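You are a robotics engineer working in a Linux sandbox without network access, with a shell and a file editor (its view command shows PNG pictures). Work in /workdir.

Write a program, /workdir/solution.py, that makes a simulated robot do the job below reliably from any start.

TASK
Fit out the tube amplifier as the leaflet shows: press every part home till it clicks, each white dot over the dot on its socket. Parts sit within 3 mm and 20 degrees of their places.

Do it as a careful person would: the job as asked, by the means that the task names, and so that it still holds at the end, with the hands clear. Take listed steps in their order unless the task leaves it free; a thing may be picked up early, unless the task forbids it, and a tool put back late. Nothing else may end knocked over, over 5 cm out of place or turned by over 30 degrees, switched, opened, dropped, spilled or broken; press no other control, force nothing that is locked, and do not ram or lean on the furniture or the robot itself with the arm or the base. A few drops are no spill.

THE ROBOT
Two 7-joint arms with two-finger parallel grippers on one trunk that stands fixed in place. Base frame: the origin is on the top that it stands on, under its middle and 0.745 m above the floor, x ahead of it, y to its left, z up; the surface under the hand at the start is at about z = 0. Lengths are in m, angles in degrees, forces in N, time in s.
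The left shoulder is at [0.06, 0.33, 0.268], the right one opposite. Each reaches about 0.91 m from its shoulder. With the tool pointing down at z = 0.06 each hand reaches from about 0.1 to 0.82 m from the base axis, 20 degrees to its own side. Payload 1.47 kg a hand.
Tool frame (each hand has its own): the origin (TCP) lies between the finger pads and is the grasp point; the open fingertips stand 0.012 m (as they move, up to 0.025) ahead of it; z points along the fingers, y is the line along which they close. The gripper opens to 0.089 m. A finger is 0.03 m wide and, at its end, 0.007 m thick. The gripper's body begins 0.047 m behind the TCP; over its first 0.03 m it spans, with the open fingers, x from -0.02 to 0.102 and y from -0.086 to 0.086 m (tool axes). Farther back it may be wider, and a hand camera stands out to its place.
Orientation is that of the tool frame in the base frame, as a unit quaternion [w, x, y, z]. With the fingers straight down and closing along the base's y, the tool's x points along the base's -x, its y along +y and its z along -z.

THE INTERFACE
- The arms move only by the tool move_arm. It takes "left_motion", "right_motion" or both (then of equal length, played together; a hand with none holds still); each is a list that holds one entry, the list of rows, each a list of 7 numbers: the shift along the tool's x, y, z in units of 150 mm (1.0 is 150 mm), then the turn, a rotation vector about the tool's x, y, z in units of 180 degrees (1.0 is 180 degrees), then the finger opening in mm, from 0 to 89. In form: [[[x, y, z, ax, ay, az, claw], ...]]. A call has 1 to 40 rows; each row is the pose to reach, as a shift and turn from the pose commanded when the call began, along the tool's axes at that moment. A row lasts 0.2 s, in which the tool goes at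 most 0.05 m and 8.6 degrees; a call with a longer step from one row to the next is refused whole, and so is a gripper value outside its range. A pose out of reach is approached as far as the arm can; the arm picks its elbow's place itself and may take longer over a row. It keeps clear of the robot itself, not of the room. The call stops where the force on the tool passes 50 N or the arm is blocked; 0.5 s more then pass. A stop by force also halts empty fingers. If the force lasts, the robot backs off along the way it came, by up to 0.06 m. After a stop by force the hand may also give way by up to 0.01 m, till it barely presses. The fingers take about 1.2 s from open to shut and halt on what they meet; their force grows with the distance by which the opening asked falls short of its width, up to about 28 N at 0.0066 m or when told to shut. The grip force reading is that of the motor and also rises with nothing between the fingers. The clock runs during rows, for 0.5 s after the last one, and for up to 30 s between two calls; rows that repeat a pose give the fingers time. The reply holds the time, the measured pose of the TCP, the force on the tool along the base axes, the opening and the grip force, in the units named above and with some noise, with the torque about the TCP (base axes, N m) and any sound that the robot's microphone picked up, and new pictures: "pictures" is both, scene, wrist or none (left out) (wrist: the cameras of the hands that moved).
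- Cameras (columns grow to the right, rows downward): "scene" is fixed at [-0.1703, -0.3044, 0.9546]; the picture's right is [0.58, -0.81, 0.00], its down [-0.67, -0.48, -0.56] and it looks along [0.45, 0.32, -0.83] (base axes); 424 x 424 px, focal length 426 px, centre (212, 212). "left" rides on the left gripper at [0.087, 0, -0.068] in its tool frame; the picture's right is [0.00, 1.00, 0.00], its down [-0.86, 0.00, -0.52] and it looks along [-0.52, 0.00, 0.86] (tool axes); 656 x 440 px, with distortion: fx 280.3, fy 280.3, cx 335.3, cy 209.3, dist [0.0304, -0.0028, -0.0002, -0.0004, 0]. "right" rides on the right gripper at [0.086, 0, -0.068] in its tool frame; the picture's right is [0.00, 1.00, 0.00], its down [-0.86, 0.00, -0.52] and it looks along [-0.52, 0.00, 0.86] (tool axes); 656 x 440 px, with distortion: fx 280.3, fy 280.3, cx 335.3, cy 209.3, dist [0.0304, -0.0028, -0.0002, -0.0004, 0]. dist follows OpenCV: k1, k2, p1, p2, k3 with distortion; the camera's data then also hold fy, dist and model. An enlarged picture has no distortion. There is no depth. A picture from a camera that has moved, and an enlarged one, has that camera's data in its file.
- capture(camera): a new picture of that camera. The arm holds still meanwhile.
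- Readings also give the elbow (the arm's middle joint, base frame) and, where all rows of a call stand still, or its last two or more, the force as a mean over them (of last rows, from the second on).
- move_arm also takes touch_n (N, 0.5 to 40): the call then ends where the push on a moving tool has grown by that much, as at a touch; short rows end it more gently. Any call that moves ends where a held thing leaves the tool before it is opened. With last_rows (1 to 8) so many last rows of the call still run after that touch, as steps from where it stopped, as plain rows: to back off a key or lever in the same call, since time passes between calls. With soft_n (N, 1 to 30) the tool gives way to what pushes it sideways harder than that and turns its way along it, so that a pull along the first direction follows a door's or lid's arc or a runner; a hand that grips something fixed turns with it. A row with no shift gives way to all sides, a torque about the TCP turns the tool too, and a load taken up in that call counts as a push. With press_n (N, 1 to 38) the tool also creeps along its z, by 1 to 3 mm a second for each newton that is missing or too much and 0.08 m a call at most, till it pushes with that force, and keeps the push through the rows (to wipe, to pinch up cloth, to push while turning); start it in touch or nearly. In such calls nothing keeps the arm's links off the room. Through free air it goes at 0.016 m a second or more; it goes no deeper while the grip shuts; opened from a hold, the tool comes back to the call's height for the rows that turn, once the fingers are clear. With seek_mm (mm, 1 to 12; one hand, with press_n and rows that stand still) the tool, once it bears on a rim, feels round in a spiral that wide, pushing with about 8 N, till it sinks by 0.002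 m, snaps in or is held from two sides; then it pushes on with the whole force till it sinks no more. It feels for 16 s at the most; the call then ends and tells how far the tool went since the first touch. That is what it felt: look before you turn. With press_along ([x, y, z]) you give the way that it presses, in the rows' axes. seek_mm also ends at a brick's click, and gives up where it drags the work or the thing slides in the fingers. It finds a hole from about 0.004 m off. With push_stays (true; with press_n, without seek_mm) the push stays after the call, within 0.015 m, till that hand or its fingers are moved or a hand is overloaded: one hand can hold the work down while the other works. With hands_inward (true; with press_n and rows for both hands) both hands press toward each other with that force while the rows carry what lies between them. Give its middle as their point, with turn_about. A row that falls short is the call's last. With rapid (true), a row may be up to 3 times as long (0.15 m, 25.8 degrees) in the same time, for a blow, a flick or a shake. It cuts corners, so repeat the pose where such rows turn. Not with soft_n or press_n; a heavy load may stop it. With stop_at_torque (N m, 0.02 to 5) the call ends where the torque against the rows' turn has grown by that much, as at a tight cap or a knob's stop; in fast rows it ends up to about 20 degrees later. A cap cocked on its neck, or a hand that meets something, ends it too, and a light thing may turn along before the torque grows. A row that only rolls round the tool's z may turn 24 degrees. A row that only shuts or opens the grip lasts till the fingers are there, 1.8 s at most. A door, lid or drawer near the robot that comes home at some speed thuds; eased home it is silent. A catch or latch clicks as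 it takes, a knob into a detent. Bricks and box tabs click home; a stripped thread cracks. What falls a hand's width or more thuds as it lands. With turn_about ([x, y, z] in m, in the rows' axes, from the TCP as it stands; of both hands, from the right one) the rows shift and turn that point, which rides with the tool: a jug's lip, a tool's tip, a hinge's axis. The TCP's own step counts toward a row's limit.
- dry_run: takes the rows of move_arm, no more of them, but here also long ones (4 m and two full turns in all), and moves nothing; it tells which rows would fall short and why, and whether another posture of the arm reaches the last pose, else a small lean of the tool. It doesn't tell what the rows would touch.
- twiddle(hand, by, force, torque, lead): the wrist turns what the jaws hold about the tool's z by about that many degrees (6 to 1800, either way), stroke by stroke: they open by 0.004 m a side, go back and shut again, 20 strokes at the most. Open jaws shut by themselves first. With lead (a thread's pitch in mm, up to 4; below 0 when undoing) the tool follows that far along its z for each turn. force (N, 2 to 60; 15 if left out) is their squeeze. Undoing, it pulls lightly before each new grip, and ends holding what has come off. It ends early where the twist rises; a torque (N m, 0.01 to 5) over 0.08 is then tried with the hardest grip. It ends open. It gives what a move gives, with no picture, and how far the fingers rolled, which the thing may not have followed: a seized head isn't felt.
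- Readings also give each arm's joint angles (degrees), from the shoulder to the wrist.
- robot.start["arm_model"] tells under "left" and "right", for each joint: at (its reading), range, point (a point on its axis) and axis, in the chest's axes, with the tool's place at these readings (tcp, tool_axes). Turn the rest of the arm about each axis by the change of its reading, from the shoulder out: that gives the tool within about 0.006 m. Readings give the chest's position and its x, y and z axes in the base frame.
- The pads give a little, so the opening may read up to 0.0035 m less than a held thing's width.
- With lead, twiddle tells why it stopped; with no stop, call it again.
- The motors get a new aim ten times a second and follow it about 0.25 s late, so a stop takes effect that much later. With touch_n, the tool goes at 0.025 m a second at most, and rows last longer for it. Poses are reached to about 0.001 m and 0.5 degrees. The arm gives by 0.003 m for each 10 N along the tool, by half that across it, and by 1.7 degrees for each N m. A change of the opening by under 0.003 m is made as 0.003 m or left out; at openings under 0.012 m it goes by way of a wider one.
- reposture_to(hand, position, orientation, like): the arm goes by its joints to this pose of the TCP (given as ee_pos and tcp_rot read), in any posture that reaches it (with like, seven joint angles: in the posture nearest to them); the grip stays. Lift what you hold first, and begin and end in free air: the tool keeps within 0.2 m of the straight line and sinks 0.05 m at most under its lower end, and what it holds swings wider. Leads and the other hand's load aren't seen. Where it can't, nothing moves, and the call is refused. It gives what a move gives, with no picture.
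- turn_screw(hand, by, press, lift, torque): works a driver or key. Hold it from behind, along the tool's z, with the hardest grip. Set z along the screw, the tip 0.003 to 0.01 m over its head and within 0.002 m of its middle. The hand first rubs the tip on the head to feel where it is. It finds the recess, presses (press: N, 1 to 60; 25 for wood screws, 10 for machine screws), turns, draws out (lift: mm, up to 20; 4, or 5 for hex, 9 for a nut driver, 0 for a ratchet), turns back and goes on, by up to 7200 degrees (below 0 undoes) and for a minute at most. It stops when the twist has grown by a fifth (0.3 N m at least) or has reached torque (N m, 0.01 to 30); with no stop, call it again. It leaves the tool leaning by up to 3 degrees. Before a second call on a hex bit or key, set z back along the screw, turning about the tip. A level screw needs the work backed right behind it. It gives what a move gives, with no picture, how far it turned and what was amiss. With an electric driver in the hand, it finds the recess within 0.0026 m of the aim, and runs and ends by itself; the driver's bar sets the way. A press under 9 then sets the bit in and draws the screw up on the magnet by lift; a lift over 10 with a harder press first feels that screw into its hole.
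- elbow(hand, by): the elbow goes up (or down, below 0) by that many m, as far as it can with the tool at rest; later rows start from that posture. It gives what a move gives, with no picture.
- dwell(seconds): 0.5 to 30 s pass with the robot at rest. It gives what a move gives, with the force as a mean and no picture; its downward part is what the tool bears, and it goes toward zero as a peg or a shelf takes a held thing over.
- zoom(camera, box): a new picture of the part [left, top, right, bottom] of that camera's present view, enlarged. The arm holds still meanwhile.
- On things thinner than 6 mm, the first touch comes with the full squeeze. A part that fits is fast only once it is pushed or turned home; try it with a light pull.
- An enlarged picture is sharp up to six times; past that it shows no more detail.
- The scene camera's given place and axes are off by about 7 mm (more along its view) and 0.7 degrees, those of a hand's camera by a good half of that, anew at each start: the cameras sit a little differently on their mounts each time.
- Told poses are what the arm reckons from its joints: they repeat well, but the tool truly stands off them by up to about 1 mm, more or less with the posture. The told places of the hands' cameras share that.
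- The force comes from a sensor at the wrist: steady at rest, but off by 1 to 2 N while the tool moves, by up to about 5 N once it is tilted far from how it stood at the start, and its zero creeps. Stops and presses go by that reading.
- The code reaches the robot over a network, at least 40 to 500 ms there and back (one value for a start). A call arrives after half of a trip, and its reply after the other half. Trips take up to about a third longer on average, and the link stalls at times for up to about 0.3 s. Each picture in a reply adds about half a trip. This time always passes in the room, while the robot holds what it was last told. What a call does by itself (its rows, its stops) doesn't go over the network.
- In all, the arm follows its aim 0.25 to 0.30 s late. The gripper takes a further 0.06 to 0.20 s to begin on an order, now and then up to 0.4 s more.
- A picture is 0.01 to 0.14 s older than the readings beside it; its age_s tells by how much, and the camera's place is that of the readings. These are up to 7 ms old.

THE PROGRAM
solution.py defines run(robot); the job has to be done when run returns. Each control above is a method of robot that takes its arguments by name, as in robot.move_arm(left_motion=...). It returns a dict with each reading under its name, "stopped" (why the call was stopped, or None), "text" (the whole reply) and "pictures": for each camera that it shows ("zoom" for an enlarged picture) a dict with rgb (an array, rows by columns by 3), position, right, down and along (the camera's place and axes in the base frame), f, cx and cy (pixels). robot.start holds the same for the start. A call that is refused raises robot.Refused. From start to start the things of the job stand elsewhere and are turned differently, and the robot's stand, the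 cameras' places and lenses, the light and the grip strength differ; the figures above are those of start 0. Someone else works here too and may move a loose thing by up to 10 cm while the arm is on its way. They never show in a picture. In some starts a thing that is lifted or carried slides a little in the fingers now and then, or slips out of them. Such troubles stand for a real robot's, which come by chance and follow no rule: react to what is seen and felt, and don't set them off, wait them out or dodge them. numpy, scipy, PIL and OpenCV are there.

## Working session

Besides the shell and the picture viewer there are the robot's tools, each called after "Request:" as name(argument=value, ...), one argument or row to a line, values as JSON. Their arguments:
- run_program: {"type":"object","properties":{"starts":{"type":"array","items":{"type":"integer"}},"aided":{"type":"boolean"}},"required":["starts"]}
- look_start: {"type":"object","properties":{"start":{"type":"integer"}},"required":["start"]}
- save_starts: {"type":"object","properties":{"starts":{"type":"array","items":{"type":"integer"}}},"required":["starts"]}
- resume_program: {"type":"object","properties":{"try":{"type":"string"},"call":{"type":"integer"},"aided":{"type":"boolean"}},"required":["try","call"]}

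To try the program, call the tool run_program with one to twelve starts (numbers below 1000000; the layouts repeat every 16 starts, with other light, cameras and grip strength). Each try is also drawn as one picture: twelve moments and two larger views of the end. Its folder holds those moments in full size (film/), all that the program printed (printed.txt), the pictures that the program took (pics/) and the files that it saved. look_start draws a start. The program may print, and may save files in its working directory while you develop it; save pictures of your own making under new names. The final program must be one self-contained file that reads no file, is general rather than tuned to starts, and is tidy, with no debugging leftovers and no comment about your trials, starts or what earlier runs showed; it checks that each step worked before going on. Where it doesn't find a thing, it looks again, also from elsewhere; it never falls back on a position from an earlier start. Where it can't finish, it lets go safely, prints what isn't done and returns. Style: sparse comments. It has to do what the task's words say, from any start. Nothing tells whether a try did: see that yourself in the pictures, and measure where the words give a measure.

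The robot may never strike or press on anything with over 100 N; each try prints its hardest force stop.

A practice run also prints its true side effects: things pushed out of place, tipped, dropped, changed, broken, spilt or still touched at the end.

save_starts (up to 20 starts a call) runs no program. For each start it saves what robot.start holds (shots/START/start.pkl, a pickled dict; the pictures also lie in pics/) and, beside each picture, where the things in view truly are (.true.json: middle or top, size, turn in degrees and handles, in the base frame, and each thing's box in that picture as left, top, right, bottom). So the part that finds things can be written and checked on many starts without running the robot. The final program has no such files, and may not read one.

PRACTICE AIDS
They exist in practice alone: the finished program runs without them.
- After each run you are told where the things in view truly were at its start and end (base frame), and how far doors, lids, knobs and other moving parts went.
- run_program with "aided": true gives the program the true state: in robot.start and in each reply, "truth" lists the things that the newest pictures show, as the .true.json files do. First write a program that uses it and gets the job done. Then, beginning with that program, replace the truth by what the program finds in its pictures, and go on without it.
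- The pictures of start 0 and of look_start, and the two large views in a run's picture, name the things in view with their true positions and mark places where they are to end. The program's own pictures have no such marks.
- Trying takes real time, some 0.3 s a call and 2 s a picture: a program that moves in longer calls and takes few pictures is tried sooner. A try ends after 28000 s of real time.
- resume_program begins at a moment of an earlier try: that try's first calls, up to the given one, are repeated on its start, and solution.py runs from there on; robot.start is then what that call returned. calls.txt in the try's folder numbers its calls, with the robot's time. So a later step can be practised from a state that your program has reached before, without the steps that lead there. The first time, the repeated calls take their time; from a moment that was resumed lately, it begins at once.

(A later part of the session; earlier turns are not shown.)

```bash
cd /workdir && ls && wc -l src/*.py && ls runs | tail -30 && df -h /workdir | tail -1
```

```text
__pycache__
bg.py
build.py
dev.py
ds
ed.py
exp
fake.py
inhand.py
label0.py
label1.py
lg.sh
lib.py
mkds.py
mont.py
pack.py
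pics
pushes.py
raster.py
refine.py
runs
rv.py
shots
solution.py
sprites.py
src
start0
tmp
train.py
vw.py
waitfor.sh
  117 src/a_base.py
  261 src/b_arm.py
  171 src/c_shapes.py
  371 src/d_sight.py
  192 src/e_grips.py
  103 src/f_bench.py
  526 src/g_job.py
 1741 total
029_start71
030_start80
030_start81
030_start82
030_start83
030_start84
030_start85
030_start87
030_start88
030_start89
030_start90
030_start93
030_start94
031_start0
031_start3
032_start100
032_start104
032_start96
033_start101
033_start102
033_start105
033_start107
033_start109
033_start110
033_start111
033_start116
033_start120
033_start97
033_start98
033_start99
/dev/vda        252G  6.7G   75G   9% /
```

```bash
cd /workdir && cat src/a_base.py src/b_arm.py
```

```text
"""Fit out the tube amplifier: find the parts, stand them up between the two hands, press them home."""
import base64
import contextlib
import copy
import functools
import itertools
import lzma
import re
from dataclasses import dataclass, field, replace

import cv2
import numpy as np
from scipy.linalg import block_diag
from scipy.spatial import ConvexHull
from scipy.spatial.transform import Rotation

X, Y, Z = np.eye(3)
DOWN = np.diag([-1.0, 1.0, -1.0])
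OPEN = 0.089


class Setback(Exception):
    """A step did not work out; the caller looks again and retries."""


class Moved(Setback):
    """Things are no longer where they were seen; the whole table has to be looked over."""


def unit(v):
    v = np.asarray(v, float)
    return v / max(np.linalg.norm(v), 1e-12)


def cross(a, b):
    return np.array([a[1] * b[2] - a[2] * b[1], a[2] * b[0] - a[0] * b[2], a[0] * b[1] - a[1] * b[0]])


def rodrigues(w):
    return cv2.Rodrigues(np.asarray(w, float))[0]


def rotvec(R):
    return Rotation.from_matrix(R).as_rotvec()


def turn(axis, degrees):
    return rodrigues(unit(axis) * np.radians(degrees))


def wrap(degrees):
    return (degrees + 180.0) % 360.0 - 180.0


def heading(v):
    return float(np.degrees(np.arctan2(v[1], v[0])))


def level(degrees):
    return np.array([np.cos(np.radians(degrees)), np.sin(np.radians(degrees)), 0.0])


def angle(a, b):
    return float(np.degrees(np.arccos(np.clip(unit(a) @ unit(b), -1, 1))))


def swing(a, b):
    """Rotation vector of the shortest turn from direction a to direction b."""
    return unit(cross(a, b)) * np.radians(angle(a, b))


def frame(z, x):
    z = unit(z)
    x = unit(x - (x @ z) * z)
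    return np.column_stack([x, cross(z, x), z])


def pointing_down(camera_side):
    return frame(-Z, level(camera_side))


@dataclass
class Pose:
    p: np.ndarray = field(default_factory=lambda: np.zeros(3))
    R: np.ndarray = field(default_factory=lambda: np.eye(3))

    def __matmul__(self, other):
        return Pose(self.p + self.R @ other.p, self.R @ other.R)

    def inverse(self):
        return Pose(-self.R.T @ self.p, self.R.T)

    def apply(self, points):
        return np.asarray(points) @ self.R.T + self.p

    def local(self, points):
        return (np.asarray(points) - self.p) @ self.R

    def shifted(self, by):
        return Pose(self.p + by, self.R)

    def advanced(self, by):
        return self.shifted(by * self.axis)

    def rolled(self, degrees):
        return Pose(self.p, self.R @ turn(Z, degrees))

    def gap(self, other):
        return np.linalg.norm(self.p - other.p), np.degrees(np.linalg.norm(rotvec(self.R.T @ other.R)))

    def kinship(self, poses, distance, degrees):
        """About how many of the poses are much like this one."""
        return sum(np.exp(-(off / distance) ** 2 - (turned / degrees) ** 2) for off, turned in map(self.gap, poses))

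    @property
    def axis(self):
        return self.R[:, 2]


# ---------------------------------------------------------------- arms

class Chain:
    """Kinematics of one arm."""

    STIFFNESS = np.array([1300, 1100, 750, 750, 500, 700, 700])  # N m per radian

    def __init__(self, model, chest):
        self.chest = chest
        self.at = np.radians(model["at"])
        self.low, self.high = np.radians(model["range"]).T
        self.points = np.array(model["point"])
        self.axes = np.array([unit(a) for a in model["axis"]])
        self.tool = Pose(np.array(model["tcp"]), np.array(model["tool_axes"]).T)
        self.shoulder = chest.apply(self.points[0])

    def forward(self, q):
        R, p = self.chest.R, self.chest.p
        points, axes = np.empty((7, 3)), np.empty((7, 3))
        for i in range(7):
            points[i], axes[i] = R @ self.points[i] + p, R @ self.axes[i]
            R = R @ rodrigues(self.axes[i] * (q[i] - self.at[i]))
            p = points[i] - R @ self.points[i]
        return Pose(p, R) @ self.tool, points, axes

    def converge(self, q, goal, locked=None):
        """The joint angles near q that put the tool at the goal, or None."""
        for _ in range(25):
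            tool, points, axes = self.forward(q)
            error = np.r_[goal.p - tool.p, 0.25 * cv2.Rodrigues(goal.R @ tool.R.T)[0].ravel()]
            if np.abs(error).max() < 0.001:
                return q
            J = np.vstack([np.cross(axes, tool.p - points).T, 0.25 * axes.T]) * (np.arange(7) != locked)
            move = J.T @ np.linalg.solve(J @ J.T + 1e-4 * np.eye(6), error)
            q = q + move * min(1.0, 0.4 / max(np.abs(move).max(), 1e-9))
        return None

    def solve(self, goal):
        """The posture that has the elbow on top, or as near that as the wrist's range allows."""
        q = np.radians([heading(goal.p - 0.25 * goal.axis - self.shoulder) * self.axes[0, 2], -10, 0, 100, 0, 90, 0])
        tool, _, axes = self.forward(q)
        q[6] = np.radians(heading(tool.R.T @ goal.R[:, 0])) * (axes[6] @ tool.axis)
        q = self.converge(q, goal, locked=2)
        if q is None:
            return None
        wrist = wrap(np.degrees(q[6]))
        q[6] = np.radians(np.clip(wrist, -168, 168))
        return q if abs(wrist) <= 168 else self.converge(q, goal, locked=6)

    def follow(self, q, poses):
        """The posture at the end of a short path that starts from q."""
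        for pose in poses:
            q = None if q is None else self.converge(q, pose)
        return q

    def yielding(self, q):
        """How far the tool shifts and turns for each newton that pushes it up."""
        tool, points, axes = self.forward(q)
        J = np.vstack([np.cross(axes, tool.p - points).T, axes.T])
        return np.split(J @ (J[2] / self.STIFFNESS), 2)

    def strain(self, q):
        """Grows as a joint nears its end, the elbow straightens or it swings aside."""
        if q is None:
            return np.inf
        room = np.degrees(np.minimum(q - self.low, self.high - q))
        room[3] = min(room[3] * 2, np.degrees(q[3]) - 20)
        cost = np.sum(np.clip(1 - room / 20, 0, None) ** 2) + q[2] ** 2 + (max(0, 70 - np.degrees(q[3])) / 25) ** 2
        return float(cost) if room.min() > 2 else np.inf


def between(a, b, stride=0.04, twist=8.0):
    """Evenly spaced poses that lead from a to b."""
    step = rotvec(a.R.T @ b.R)
    count = int(np.ceil(max(np.linalg.norm(b.p - a.p) / stride, np.degrees(np.linalg.norm(step)) / twist, 1)))
    return [Pose(a.p + t * (b.p - a.p), a.R @ rodrigues(t * step)) for t in np.arange(1, count + 1) / count]


class View:
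    """An undistorted picture with its camera."""

    def __init__(self, picture, hand=None, tool=None):
        self.hand, self.tool = hand, tool
        self.rgb = np.ascontiguousarray(picture["rgb"][:, :, :3])
        self.f = float(picture["f"])
        self.centre = np.array([picture["cx"], picture["cy"]], float) - 0.5
        if "dist" in picture:
            K = np.array([[self.f, 0, self.centre[0]], [0, picture.get("fy", self.f), self.centre[1]], [0, 0, 1]])
            plain = K.copy()
            plain[1, 1] = self.f
            maps = cv2.initUndistortRectifyMap(K, np.asarray(picture["dist"], float), None, plain,
                                               self.rgb.shape[1::-1], cv2.CV_32FC1)
            self.rgb = cv2.remap(self.rgb, *maps, cv2.INTER_CUBIC, borderMode=cv2.BORDER_REPLICATE)
        self.told = Pose(np.array(picture["position"], float),
                         frame(np.array(picture["along"]), np.array(picture["right"])))
        self.pose = self.told
        self.size = np.array(self.rgb.shape[1::-1])

    def project(self, points):
        c = self.pose.local(points)
        return self.centre + self.f * c[..., :2] / np.maximum(c[..., 2:], 1e-3)

    def rays(self, pixels):
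        d = (np.asarray(pixels, float) - self.centre) / self.f
        return np.concatenate([d, np.ones(d.shape[:-1] + (1,))], -1) @ self.pose.R.T

    def within(self, frame_):
        """The same picture with its camera given in another frame."""
        view = copy.copy(self)
        view.pose = frame_.inverse() @ self.pose
        return view

    def inside(self, pixels, margin=0):
        return np.all((pixels >= margin) & (pixels <= self.size - 1 - margin), -1)


class Hand:
    """One arm with its gripper and camera."""

    def __init__(self, robot, name):
        start = robot.start
        self.robot, self.name = robot, name
        self.side = 1 if name == "left" else -1
        self.chain = Chain(start["arm_model"][name],
                           Pose(np.array(start["chest position"]), np.array(start["chest axes"]).T))
        self.base = self.chain.shoulder * [1, 1, 0]
        self.asked, self.clicks, self.balked = OPEN, 0, []
        self.read(start)
        self.aim = self.tool
        self.mount = self.tool.inverse() @ View(start["pictures"][name]).told
        self.trim = Pose()
        self.held = self.grip = None
        self.sure = False

    def read(self, reply):
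        w, x, y, z = reply[self.name + "_tcp_rot"]
        self.tool = Pose(np.array(reply[self.name + "_ee_pos"], float), Rotation.from_quat([x, y, z, w]).as_matrix())
        self.q = np.radians(reply[self.name + "_joint angles"])
        self.force = np.array(reply[self.name + "_contact_force"], float)
        self.width = float(reply[self.name + "_grip_width"])
        self.listen(reply)

    def listen(self, reply):
        """Count the clicks of parts going home, less the pops of parts coming loose."""
        for sound in re.findall("snap|click|pop", " ".join(re.findall("heard:.*", reply["text"]))):
            self.clicks += -1 if sound == "pop" else 1

    def arrive(self, reply, goal):
        """Take in the reply to a move and tell whether the goal was reached."""
        self.read(reply)
        (off, turned), load = self.tool.gap(goal), np.linalg.norm(self.force)
        arrived = not reply["stopped"] and off < 0.012 + 0.001 * load and turned < 3 + 0.1 * load
        self.aim = goal if arrived else self.tool
        if self.held and ("left the tool" in str(reply["stopped"]) or abs(self.width - self.grip.width) > 0.002):
            self.check_hold()
        return arrived

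    def check_hold(self):
        held, self.held = self.held, None
        self.jaws(0)
        if self.width < 0.004:
            raise Moved(f"the {held.kind.name} slipped out of the fingers")
        self.held, self.grip.width = held, self.width

    def move(self, goal, opening=None, stride=0.03, **options):
        """One straight move; tells whether it got to the goal."""
        poses = between(self.aim, goal, max(stride, self.aim.gap(goal)[0] / 38))
        steps = [self.aim.inverse() @ pose for pose in poses + [goal] * (len(poses) > 1)]
        self.asked = self.asked if opening is None else float(np.clip(opening, 0, OPEN))
        rows = [[*map(float, step.p / 0.15), *map(float, rotvec(step.R) / np.pi), 1000 * self.asked] for step in steps]
        return self.arrive(self.robot.move_arm(**{self.name + "_motion": [rows]}, **options), goal)

    def go(self, goal, opening=None):
        if not self.move(goal, opening) or self.tool.gap(goal)[0] > 0.004:
            self.aim = self.tool
            raise Setback(f"the {self.name} hand stopped short")

    def feel(self, goal, force, stride=0.002):
        """Move straight to the goal or till the push grows by force; tells whether something was met."""
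        return not self.move(goal, stride=stride, touch_n=force)

    def bear(self, goal):
        """Creep down to the goal, and give the push after each step.

        The arm yields sideways under load, so it aims beside the goal by as much. It also follows a guide a little."""
        rest, (shift, tip), load, guided = self.force, self.chain.yielding(self.q), np.zeros(3), np.zeros(3)
        for _ in range(45):
            coming = load[2] + 3 * (load[2] > 2)
            aim = goal.p + guided - coming * shift
            moved = self.move(Pose(np.r_[aim[:2], self.aim.p[2] - 0.002], rodrigues(-coming * tip) @ goal.R))
            load = self.force - rest
            guided = np.clip(guided + 0.0002 * (load - np.clip(load, -0.7, 0.7)), -0.0015, 0.0015)
            yield load[2]
            if not moved or self.tool.p[2] < goal.p[2]:
                return

    def ease(self):
        """Take the load off without stirring."""
        self.move(self.tool)

    def jaws(self, opening):
        self.move(self.aim, opening)

    def let_go(self, play, away):
        self.held = None
        self.jaws(self.width + play)
        self.move(self.aim.shifted(away), stride=0.015)

    def swing_to(self, goal, posture):
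        """Go by the joints; tells whether the robot accepted the way."""
        x, y, z, w = Rotation.from_matrix(goal.R).as_quat().tolist()
        try:
            reply = self.robot.reposture_to(hand=self.name, position=goal.p.tolist(), orientation=[w, x, y, z],
                                            like=np.degrees(posture).tolist())
        except self.robot.Refused:
            return False
        if not self.arrive(reply, goal):
            raise Setback(f"the {self.name} hand stopped on its way")
        return True

    def roll_to(self, wrist):
        """Turn the last joint alone to that angle."""
        posture = np.r_[self.q[:6], np.radians(wrist)]
        tool, _, axes = self.chain.forward(self.q)
        if not self.swing_to(self.aim.rolled((wrist - np.degrees(self.q[6])) * (axes[6] @ tool.axis)), posture):
            raise Setback(f"the {self.name} hand cannot roll here")

    def crowding(self, pose):
        """The cost of having the wrist or the camera near the other arm's shoulder."""
        spine = pose.apply([[0, 0, -0.06], [0, 0, -0.18], [0, 0, -0.3], [0.065, 0, -0.08]])
        room = np.linalg.norm((spine - self.base * [1, -1, 1])[:, :2], axis=1).min()
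        return 5 * (max(0, 0.21 - room) / 0.08) ** 2 if room > 0.12 else np.inf

    def effort(self, *poses):
        """The cost of going to the first pose and on through the others."""
        q = self.chain.solve(poses[0])
        if q is None:
            return np.inf
        return np.abs(q - self.q).max() / 8 + max(self.chain.strain(self.chain.follow(q, [pose])) + self.crowding(pose)
                                                  + 3 * pose.kinship(self.balked, 0.05, 15) for pose in poses)

    def stretch(self, point):
        """The cost of working at that point from above; 8 where the hand cannot."""
        way = (point - self.base)[:2]
        pose = Pose(point, pointing_down(heading(point - self.base * [1, -1, 1])))
        strain = self.chain.strain(self.chain.solve(Pose(point, pointing_down(heading(way)))))
        return min(8.0, strain + self.crowding(pose) + 2 * max(0, np.linalg.norm(way) - 0.45))

    def camera_at(self, eye, target, side):
        """Tool pose that puts the camera at eye, on the given side of the tool, with target clear of the fingers."""
        sight = frame(target - eye, cross(Z, -level(side)))
        return Pose(np.asarray(eye, float), sight @ turn(X, -12)) @ self.mount.inverse()

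    def capture(self):
        reply = self.robot.capture(camera=self.name)
        self.listen(reply)
        view = View(reply["pictures"][self.name], self.name, self.tool)
        view.pose = view.told @ self.trim
        return study(view)
```

```bash
cd /workdir && cat src/c_shapes.py && cut -c1-200 src/d_sight.py | head -190
```

```text
# ---------------------------------------------------------------- shapes

ROOM, BOARD, RACK, DECK, COIL, SHEET, SOCKET, FINGER = range(8)


def lathe(profile, sides=32):
    around = np.linspace(0, 2 * np.pi, sides, endpoint=False)
    return np.array([[r * np.cos(a), r * np.sin(a), s] for s, r in profile for a in around])


class Turned:
    """A round body made of convex pieces, each a list of (height over the foot, radius) in mm."""

    def __init__(self, label, *pieces, at=(0, 0)):
        self.label, self.at = label, np.array([*at, 0.0])
        pieces = [np.array(piece, float) / 1000 for piece in pieces]
        self.meshes = [lathe(piece) + self.at for piece in pieces]
        self.profile = np.vstack(pieces)
        self.length, self.radius = self.profile.max(0)
        self.corners = self.at + list(itertools.product(*[(-self.radius, self.radius)] * 2, self.profile[[0, -1], 0]))

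    def radius_at(self, s):
        return np.interp(s, *self.profile.T)

    def distance(self, points):
        s, r = points[..., 2], np.hypot(points[..., 0] - self.at[0], points[..., 1] - self.at[1])
        radial, axial = r - self.radius_at(s), np.maximum(self.profile[0, 0] - s, s - self.length)
        return np.hypot(np.maximum(radial, 0), np.maximum(axial, 0)) + np.minimum(np.maximum(radial, axial), 0)


class Box:
    def __init__(self, label, middle, half, R=np.eye(3)):
        self.label, self.pose, self.half = label, Pose(np.array(middle, float), R), np.array(half, float)
        self.corners = self.pose.apply(np.array(list(itertools.product((-1, 1), repeat=3))) * self.half)
        self.meshes = [self.corners]

    def distance(self, points):
        d = np.abs(self.pose.local(points)) - self.half
        return np.linalg.norm(np.maximum(d, 0), axis=-1) + np.minimum(d.max(-1), 0)


class Hull:
    def __init__(self, corners):
        self.label, self.corners = ROOM, np.array(corners, float)
        self.planes = np.unique(ConvexHull(self.corners).equations.round(6), axis=0)

    def distance(self, points):
        return (points @ self.planes[:, :3].T + self.planes[:, 3]).max(-1)


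class Kind(Turned):
    """A sort of part. Gripped from above, the fingertips come down to `reach`; from the side, to one of `waists`.
    Its foot starts down from the height `hover`, reaches its socket at `rim` and ends at `home`.
    It finds the mouth from `play` away, and slips in under a push of less than `probe`."""

    def __init__(self, label, name, *pieces, reach, hover=0.08, rim=0.054, home=0.046, play=0.0016, probe=4.5,
                 waists=(), dot=None):
        super().__init__(label, *pieces)
        self.name, self.reach, self.waists, self.dot = name, reach, waists, dot
        self.hover, self.rim, self.home, self.play, self.probe = hover, rim, home, play, probe
        self.pins = self.meshes[0][:, 2].max() if len(pieces) > 1 else 0.0
        heights = np.linspace(0, self.length, 20)
        self.surface = lathe(zip(heights, self.radius_at(heights)), 16)


RECTIFIER = Kind(8, "rectifier tube", [(0, 9.3), (10, 9.3)], [(10, 15.5), (28, 15.5)],
                 [(28, 14), (60, 19), (65, 19.4), (70, 19), (89, 12.3)], [(89, 12.3), (100, 10.5), (106, 3.5)],
                 reach=0.057, waists=(0.024, 0.016, 0.034), dot=0.020)
POWER = Kind(9, "power tube", [(0, 9.3), (10, 9.3)], [(10, 15.5), (30, 15.5)],
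             [(30, 14.2), (83, 14.2), (89, 11.7), (93, 7.2), (95, 2)],
             reach=0.060, waists=(0.024, 0.016, 0.032, 0.048), dot=0.020)
CAPACITOR = Kind(10, "capacitor", [(0, 9.3), (10, 9.3)], [(10, 15.5), (22, 16), (69.5, 16), (71, 14.5)],
                 reach=0.050, probe=10, waists=(0.028, 0.020, 0.012, 0.036), dot=0.016)
SMALL = Kind(11, "small tube", [(0, 6.7), (8.5, 6.7)], [(8.5, 9.3), (10, 10.4), (45.5, 10.4), (53, 5.5), (57, 1)],
             reach=0.031, home=0.0485, play=0.00095, waists=(0.012, 0.007, 0.017))
SHIELD = Kind(12, "shield", [(0, 14), (62, 14), (64, 12)], reach=0.040, hover=0.125, rim=0.056, home=0.0455,
              play=0.00095, waists=(0.020, 0.012, 0.004, 0.028))
KNOB = Kind(13, "knob", [(0, 12.3), (14, 12.3), (17, 10.5)], reach=0.003, rim=0.0585, home=0.0485, play=0.0007)
JEWEL = Kind(14, "pilot jewel", [(0, 9.5), (10, 9.5), (15, 7.3), (18, 4)], reach=0.003, rim=0.057, home=0.0485,
             play=0.00095)
KINDS = [RECTIFIER, POWER, CAPACITOR, SMALL, SHIELD, KNOB, JEWEL]

OCTAL = [(x, 0.008) for x in (0, 0.056, -0.056, 0.108, -0.108)] + [(0.110, -0.044), (-0.110, -0.044)]
NOVAL = [(x, -0.040) for x in (0, 0.055, -0.055)]
SHAFTS = [(x, -0.082) for x in (0, 0.055, -0.055)]
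LAMP = [(0.110, -0.085)]

CHASSIS = ([Box(DECK, [0, 0, 0.021], [0.135, 0.105, 0.021])]
           + [Turned(SOCKET, [(42, 17), (54, 17)], at=at) for at in OCTAL]
           + [Turned(SOCKET, [(42, 11.3), (54, 11.3)], at=at) for at in NOVAL]
           + [Turned(SOCKET, [(42, 6.4), (45, 6.4)], [(45, 3), (58, 3)], at=at) for at in SHAFTS]
           + [Turned(SOCKET, [(42, 9), (45, 9)], [(45, 5), (54, 5)], at=at) for at in LAMP]
           + [Box(COIL, [x, 0.072, 0.042 + high - 0.004 * bell], [wide - 0.007 * bell, 0.017 + 0.01 * bell, high - 0.004 * bell])
              for x, wide, high in ((-0.091, 0.031, 0.029), (0, 0.038, 0.038), (0.091, 0.031, 0.029)) for bell in (0, 1)])
PLANK = Box(BOARD, [0, 0, 0.005], [0.135, 0.14, 0.005])
TUBE_BOARD = [PLANK, Box(RACK, [0, 0.085, 0.016], [0.124, 0.023, 0.006]), Box(RACK, [0, 0, 0.016], [0.11, 0.023, 0.006])]
SMALL_BOARD = [PLANK, Box(RACK, [0, 0.085, 0.016], [0.105, 0.018, 0.006])]
PEDESTAL = [Turned(ROOM, [(0, 63), (600, 63)])]
MAST = [Turned(ROOM, [(0, 45), (30, 45)]), Box(ROOM, [-0.054, 0, 0.08], [0.066, 0.03, 0.08]),
        Box(ROOM, [-0.058, 0, 0.35], [0.033, 0.025, 0.35])]
LEAN = turn(X, -28)
LEAFLET = [Box(SHEET, np.array([0, -0.0965, 0]) + LEAN @ [0, 0.001, 0.15], [0.21, 0.001, 0.15], LEAN)]
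LEAFLET.append(Hull([*LEAFLET[0].corners, [-0.21, 0.0965, 0], [0.21, 0.0965, 0]]))
LEAFLET_FOOT = [Box(SHEET, [0, -0.0765, 0], [0.215, 0.02, 0.002])]


def fingertip(opening):
    """How far the fingertips stand ahead of the TCP; they swing on links."""
    return np.sqrt(0.055 ** 2 - (opening / 2 - 0.009) ** 2) - 0.030


def gripper(opening):
    """Eight-cornered pieces in the tool frame: three for each finger, then body, wrist, plug and camera."""
    def link(half, *corners):
        return np.array([[x, y, z] for x in (-half, half) for y, z in corners])

    def block(*faces):
        return np.array([[x, y, z] for z, back, front, half in faces for x in (back, front) for y in (-half, half)])

    h, t = opening / 2, fingertip(opening)
    finger = [link(0.015, (h, t), (h + 0.007, t), (h, t - 0.036), (h + 0.011, t - 0.036)),
              link(0.014, (h + 0.001, t - 0.036), (h + 0.012, t - 0.036), (h + 0.004, t - 0.052), (h + 0.034, t - 0.056)),
              link(0.012, (h + 0.004, t - 0.052), (h + 0.038, t - 0.056), (0.014, -0.076), (h / 2 + 0.046, -0.098))]
    return finger + [piece * [1, -1, 1] for piece in finger] + [
        block((-0.047, -0.022, 0.022, 0.036), (-0.1, -0.037, 0.037, 0.052)),
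        block((-0.1, -0.037, 0.037, 0.052), (-0.27, -0.048, 0.048, 0.048)),
        block((-0.08, -0.056, -0.03, 0.014), (-0.12, -0.056, -0.03, 0.014)),
        block((-0.056, 0.06, 0.102, 0.023), (-0.105, 0.06, 0.102, 0.023))]


def along(foot, axis):
    axis = unit(axis)
    return Pose(np.asarray(foot, float), frame(axis, X if abs(axis[0]) < 0.8 else Y))


def outline(meshes, pose, view, spacing=3.0):
    """Points on the silhouette of a union of convex meshes, in its own frame, with outward picture normals."""
    hulls = []
    for mesh in meshes:
        pixels = view.project(pose.apply(mesh))
        order = cv2.convexHull(pixels.astype(np.float32), clockwise=False, returnPoints=False).ravel()
        hulls.append((mesh[order], pixels[order]))
    points, normals = [], []
    for i, (corners, pixels) in enumerate(hulls):
        edges = np.roll(pixels, -1, 0) - pixels
        lengths = np.linalg.norm(edges, axis=1) + 1e-9
        ends = np.cumsum(lengths)
        marks = np.arange(spacing / 2, ends[-1], max(spacing, ends[-1] / 150))
        k = np.searchsorted(ends, marks)
        t = 1 - (ends[k] - marks) / lengths[k]
        at = pixels[k] + t[:, None] * edges[k]
        free = view.inside(at, 2)
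        for j, (_, other) in enumerate(hulls):
            if j != i:
                side = np.roll(other, -1, 0) - other
                side = side / (np.linalg.norm(side, axis=1, keepdims=True) + 1e-9)
                d = at[:, None] - other
                free &= (d[..., 0] * side[:, 1] - d[..., 1] * side[:, 0]).max(1) > 1.0
        points.append((corners[k] + t[:, None] * (np.roll(corners, -1, 0) - corners)[k])[free])
        normals.append((edges[k, ::-1] * [1, -1] / lengths[k, None])[free])
    return np.vstack(points), np.vstack(normals)


def sample(image, pixels):
    flat = pixels.reshape(-1, 2).astype(np.float32)
    pad = -len(flat) % 256
    grid = np.vstack([flat, np.zeros((pad + 256, 2), np.float32)]).reshape(-1, 256, 2)
    values = cv2.remap(image, grid, None, cv2.INTER_LINEAR, borderMode=cv2.BORDER_REPLICATE)
    return values.reshape((-1,) + image.shape[2:])[:len(flat)].reshape(pixels.shape[:-1] + image.shape[2:])


# ---------------------------------------------------------------- sight

class Net:
    """A small U-Net. For every second pixel it gives the odds of each label, the way to the middle of the part
    that shows there, and how far up that part it is (-1 at the foot, 1 at the top)."""

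    def __init__(self):
        data, self.layers = lzma.decompress(base64.b85decode("".join(WEIGHTS.split()))), []
        while data:
            taps, fed, made = data[:3]
            numbers = np.frombuffer(data, np.float32, 1 + made, 3)
            weights = np.frombuffer(data, np.int8, taps * fed * made, 3 + numbers.nbytes)
            self.layers.append((weights.reshape(taps, fed, made).astype(np.float32) * numbers[0], numbers[1:]))
            data = data[3 + numbers.nbytes + weights.nbytes:]

    @staticmethod
    def convolve(x, layer):
        (weights, bias), (high, wide, deep) = layer, x.shape
        if len(weights) == 1:
            return (x.reshape(-1, deep) @ weights[0] + bias).reshape(high, wide, -1)
        flat = np.pad(x, ((1, 2), (1, 1), (0, 0))).reshape(-1, deep)
        y = np.tile(bias, (high * (wide + 2), 1))
        for first in range(0, len(y), 512):
            block = y[first:first + 512]
            for tap, w in enumerate(weights):
                at = first + tap // 3 * (wide + 2) + tap % 3
                block += flat[at:at + len(block)] @ w
        return y.reshape(high, wide + 2, -1)[:, :wide]

    def __call__(self, rgb):
        high, wide = rgb.shape[:2]
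        x = np.pad(np.sqrt(rgb.astype(np.float32)) / 4 - np.float32(2.6),
                   ((0, -high % 32), (0, -wide % 32), (0, 0)), "reflect")
        layers, skips = iter(self.layers), []
        for depth in (1, 1, 2, 1, 1):
            h, w = x.shape[0] // 2, x.shape[1] // 2
            x = x.reshape(h, 2, w, 2, -1).transpose(0, 2, 1, 3, 4).reshape(h, w, -1)
            x = np.maximum(self.convolve(x, next(layers)), 0)
            for _ in range(depth):
                x = np.maximum(x + self.convolve(x, next(layers)), 0)
            skips.append(x)
        for skip in skips[-2::-1]:
            x = np.maximum(skip + self.convolve(x, next(layers)).repeat(2, 0).repeat(2, 1), 0)
            x = np.maximum(x + self.convolve(x, next(layers)), 0)
        out = self.convolve(x, next(layers))[:high // 2, :wide // 2]
        odds = np.exp(np.maximum(out[..., :-3] - out[..., :-3].max(-1, keepdims=True), -30))
        return odds / odds.sum(-1, keepdims=True), 16 * out[..., -3:-1], np.clip(out[..., -1], -1, 1)


@dataclass(eq=False)
class Spot:
    """A part as it shows in one picture."""
    view: View
    odds: np.ndarray
    middle: np.ndarray
    worth: float


@functools.lru_cache(None)
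def network():
    return Net()


def study(view):
    """Label the picture and gather the pixels that point to the same middle into spots."""
    odds, ways, heights = network()(view.rgb)
    view.odds, view.spots = np.round(255 * np.dstack([odds, heights / 2 + 0.5])).astype(np.uint8), []
    rows, columns = np.nonzero(odds[..., FINGER + 1:].sum(-1) > 0.6)
    pixels = 2 * np.c_[columns, rows] + 0.5
    middles = np.clip(pixels + ways[rows, columns], 0, view.size - 1)
    cells, votes = tuple((middles[:, ::-1] // 2).astype(int).T), np.zeros(odds.shape[:2], np.float32)
    np.add.at(votes, cells, 1)
    groups = cv2.connectedComponents(np.uint8(cv2.GaussianBlur(votes, (0, 0), 1.5) > 0.9))[1][cells]
    for group in np.unique(groups[groups > 0]):
        mine = groups == group
        worth = min(1.0, mine.sum() / 50) * (1 if view.inside(pixels[mine], 3).all() else 0.4)
        view.spots.append(Spot(view, odds[rows[mine], columns[mine], FINGER + 1:].mean(0), middles[mine].mean(0), worth))
    return view


def odds_at(view, pixels):
    return sample(view.odds, (pixels - 0.5) / 2) / np.float32(255)


@dataclass(eq=False)
class Thing:
    """Shapes at a pose. Fixtures only slide and turn on the table; a part may lie any way."""
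    shapes: list
    pose: Pose
    keyed: bool = False  # its x is known to point at its dot
    pinched: bool = False  # it sits between the pads, about as the pose in the tool frame says
    matched: int = 0
    seen: int = 0

    @property
    def kind(self):
        return self.shapes[0] if isinstance(self.shapes[0], Kind) else None

    @property
    def middle(self):
        return self.pose.apply(Z * self.kind.length / 2) if self.kind else self.pose.p

    @property
    def ends(self):
        return self.pose.apply([[0, 0, 0], [0, 0, self.kind.length]])

    @property
    def support(self):
        return self.matched / (self.seen + 1)

    @property
    def merit(self):
        return self.matched * self.support ** 2

    @property
    def tilt(self):
        return angle(self.pose.axis, Z)

    def distance(self, points):
        return np.min([shape.distance(self.pose.local(points)) for shape in self.shapes], 0)

    def freedom(self):
        """The shifts and turns about its middle that a fit may make, each scaled by how far it may be off."""
        if not self.kind:
            return np.eye(6)[:, [0, 1, 5]] * [0.005, 0.005, 0.03]
        if not self.pinched:
            return block_diag(0.005 * np.eye(3), 0.25 * self.pose.R[:, :2])
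        turns = np.array([unit(cross(self.pose.axis, Y)) * 0.012, Y * 0.018])
        shifts = [self.pose.axis * 0.003, Y * 0.0002, turns[0] * 0.035]
        return np.block([[np.array(shifts), np.zeros((3, 3))], [np.cross(turns, self.middle - Z * 0.012), turns]]).T

    def nudge(self, twist):
        R, middle = rodrigues(twist[3:]), self.middle
        self.pose = Pose(middle + twist[:3] + R @ (self.pose.p - middle), R @ self.pose.R)


def meeting(origins, directions):
    """The point nearest to all the given rays."""
    across = np.array([np.eye(3) - np.outer(unit(d), unit(d)) for d in directions])
    return np.linalg.solve(across.sum(0) + 1e-9 * np.eye(3), np.einsum("nij,nj->i", across, origins))


def find_parts(views):
    """Parts that show in at least two of the pictures."""
    spots = [spot for view in views for spot in view.spots]
    if not spots:
        return []
    eyes = np.array([spot.view.pose.p for spot in spots])
    rays = np.array([unit(spot.view.rays(spot.middle)) for spot in spots])
    odds = np.array([spot.odds for spot in spots])
    owner = np.array([views.index(spot.view) for spot in spots])
    worth = np.array([spot.worth for spot in spots])
    alike, guesses = odds @ odds.T > 0.15, []
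    for i, j in zip(*np.nonzero(np.triu(alike) & (owner[:, None] != owner) & (rays @ rays.T < 0.99))):
        point = meeting(eyes[[i, j]], rays[[i, j]])
        miss = np.linalg.norm(np.cross(point - eyes, rays), axis=1)
        if max(miss[i], miss[j]) < 0.01 and -0.005 < point[2] < 0.125:
            guesses.append(worth * (alike[i] & alike[j]) * np.clip(1 - (miss / 0.016) ** 2, 0, None))
    parts, guesses = [], np.array(guesses).reshape(-1, len(spots))
    while len(guesses) and guesses.sum(1).max() > 0.8:
        votes = guesses[guesses.sum(1).argmax()].copy()
        guesses[:, votes > 0] = 0
        group = [max(np.nonzero(owner == k)[0], key=votes.__getitem__) for k in set(owner[votes > 0])]
        if len(group) > 1:
            parts.append(part_from([spots[i] for i in group], votes[group]))
    return parts


def likeness(kind, middles, axes, views):
    """How well a part at each of these places would explain the pictures; 1 for a perfect side view."""
    heights = np.linspace(0.05, 0.95, 10) * kind.length
    radii, total = kind.radius_at(heights), 0.0
    for view in views:
        toward = view.pose.p - middles
        facing = np.sum(toward * axes, 1, keepdims=True) / np.linalg.norm(toward, axis=-1, keepdims=True)
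        aside = np.cross(axes, toward + 1e-6)
        aside /= np.linalg.norm(aside, axis=1, keepdims=True)
        front = np.cross(aside, axes)
        flank = [(s, r * (np.sqrt(1 - k * k) * front + k * aside)) for s, r in zip(heights, radii) for k in (-0.7, 0, 0.7)]
        end = np.where(facing > 0, kind.length, 0), np.where(facing > 0, radii[-1], radii[0])
        face = [(end[0], 0.6 * end[1] * way) for way in (front, -front, aside, -aside)]
        up = np.array([s / kind.length + 0 * facing for s, _ in flank + face])
        pixels = view.project(middles + (up - 0.5) * kind.length * axes + np.array([out for _, out in flank + face]))
        area = np.array([np.sqrt(np.abs(1 - facing[:, 0] ** 2)) / 30] * 30
                        + [np.abs(facing[:, 0]) * kind.radius * 0.4 / kind.length] * 4)
        odds = odds_at(view, pixels)
        match = odds[..., FINGER + 1:-1].sum(-1) * 0.3 + odds[..., kind.label] * 0.7
        score = match * (1 - np.abs(odds[..., -1] - up[..., 0])) - odds[..., :DECK].sum(-1)
```

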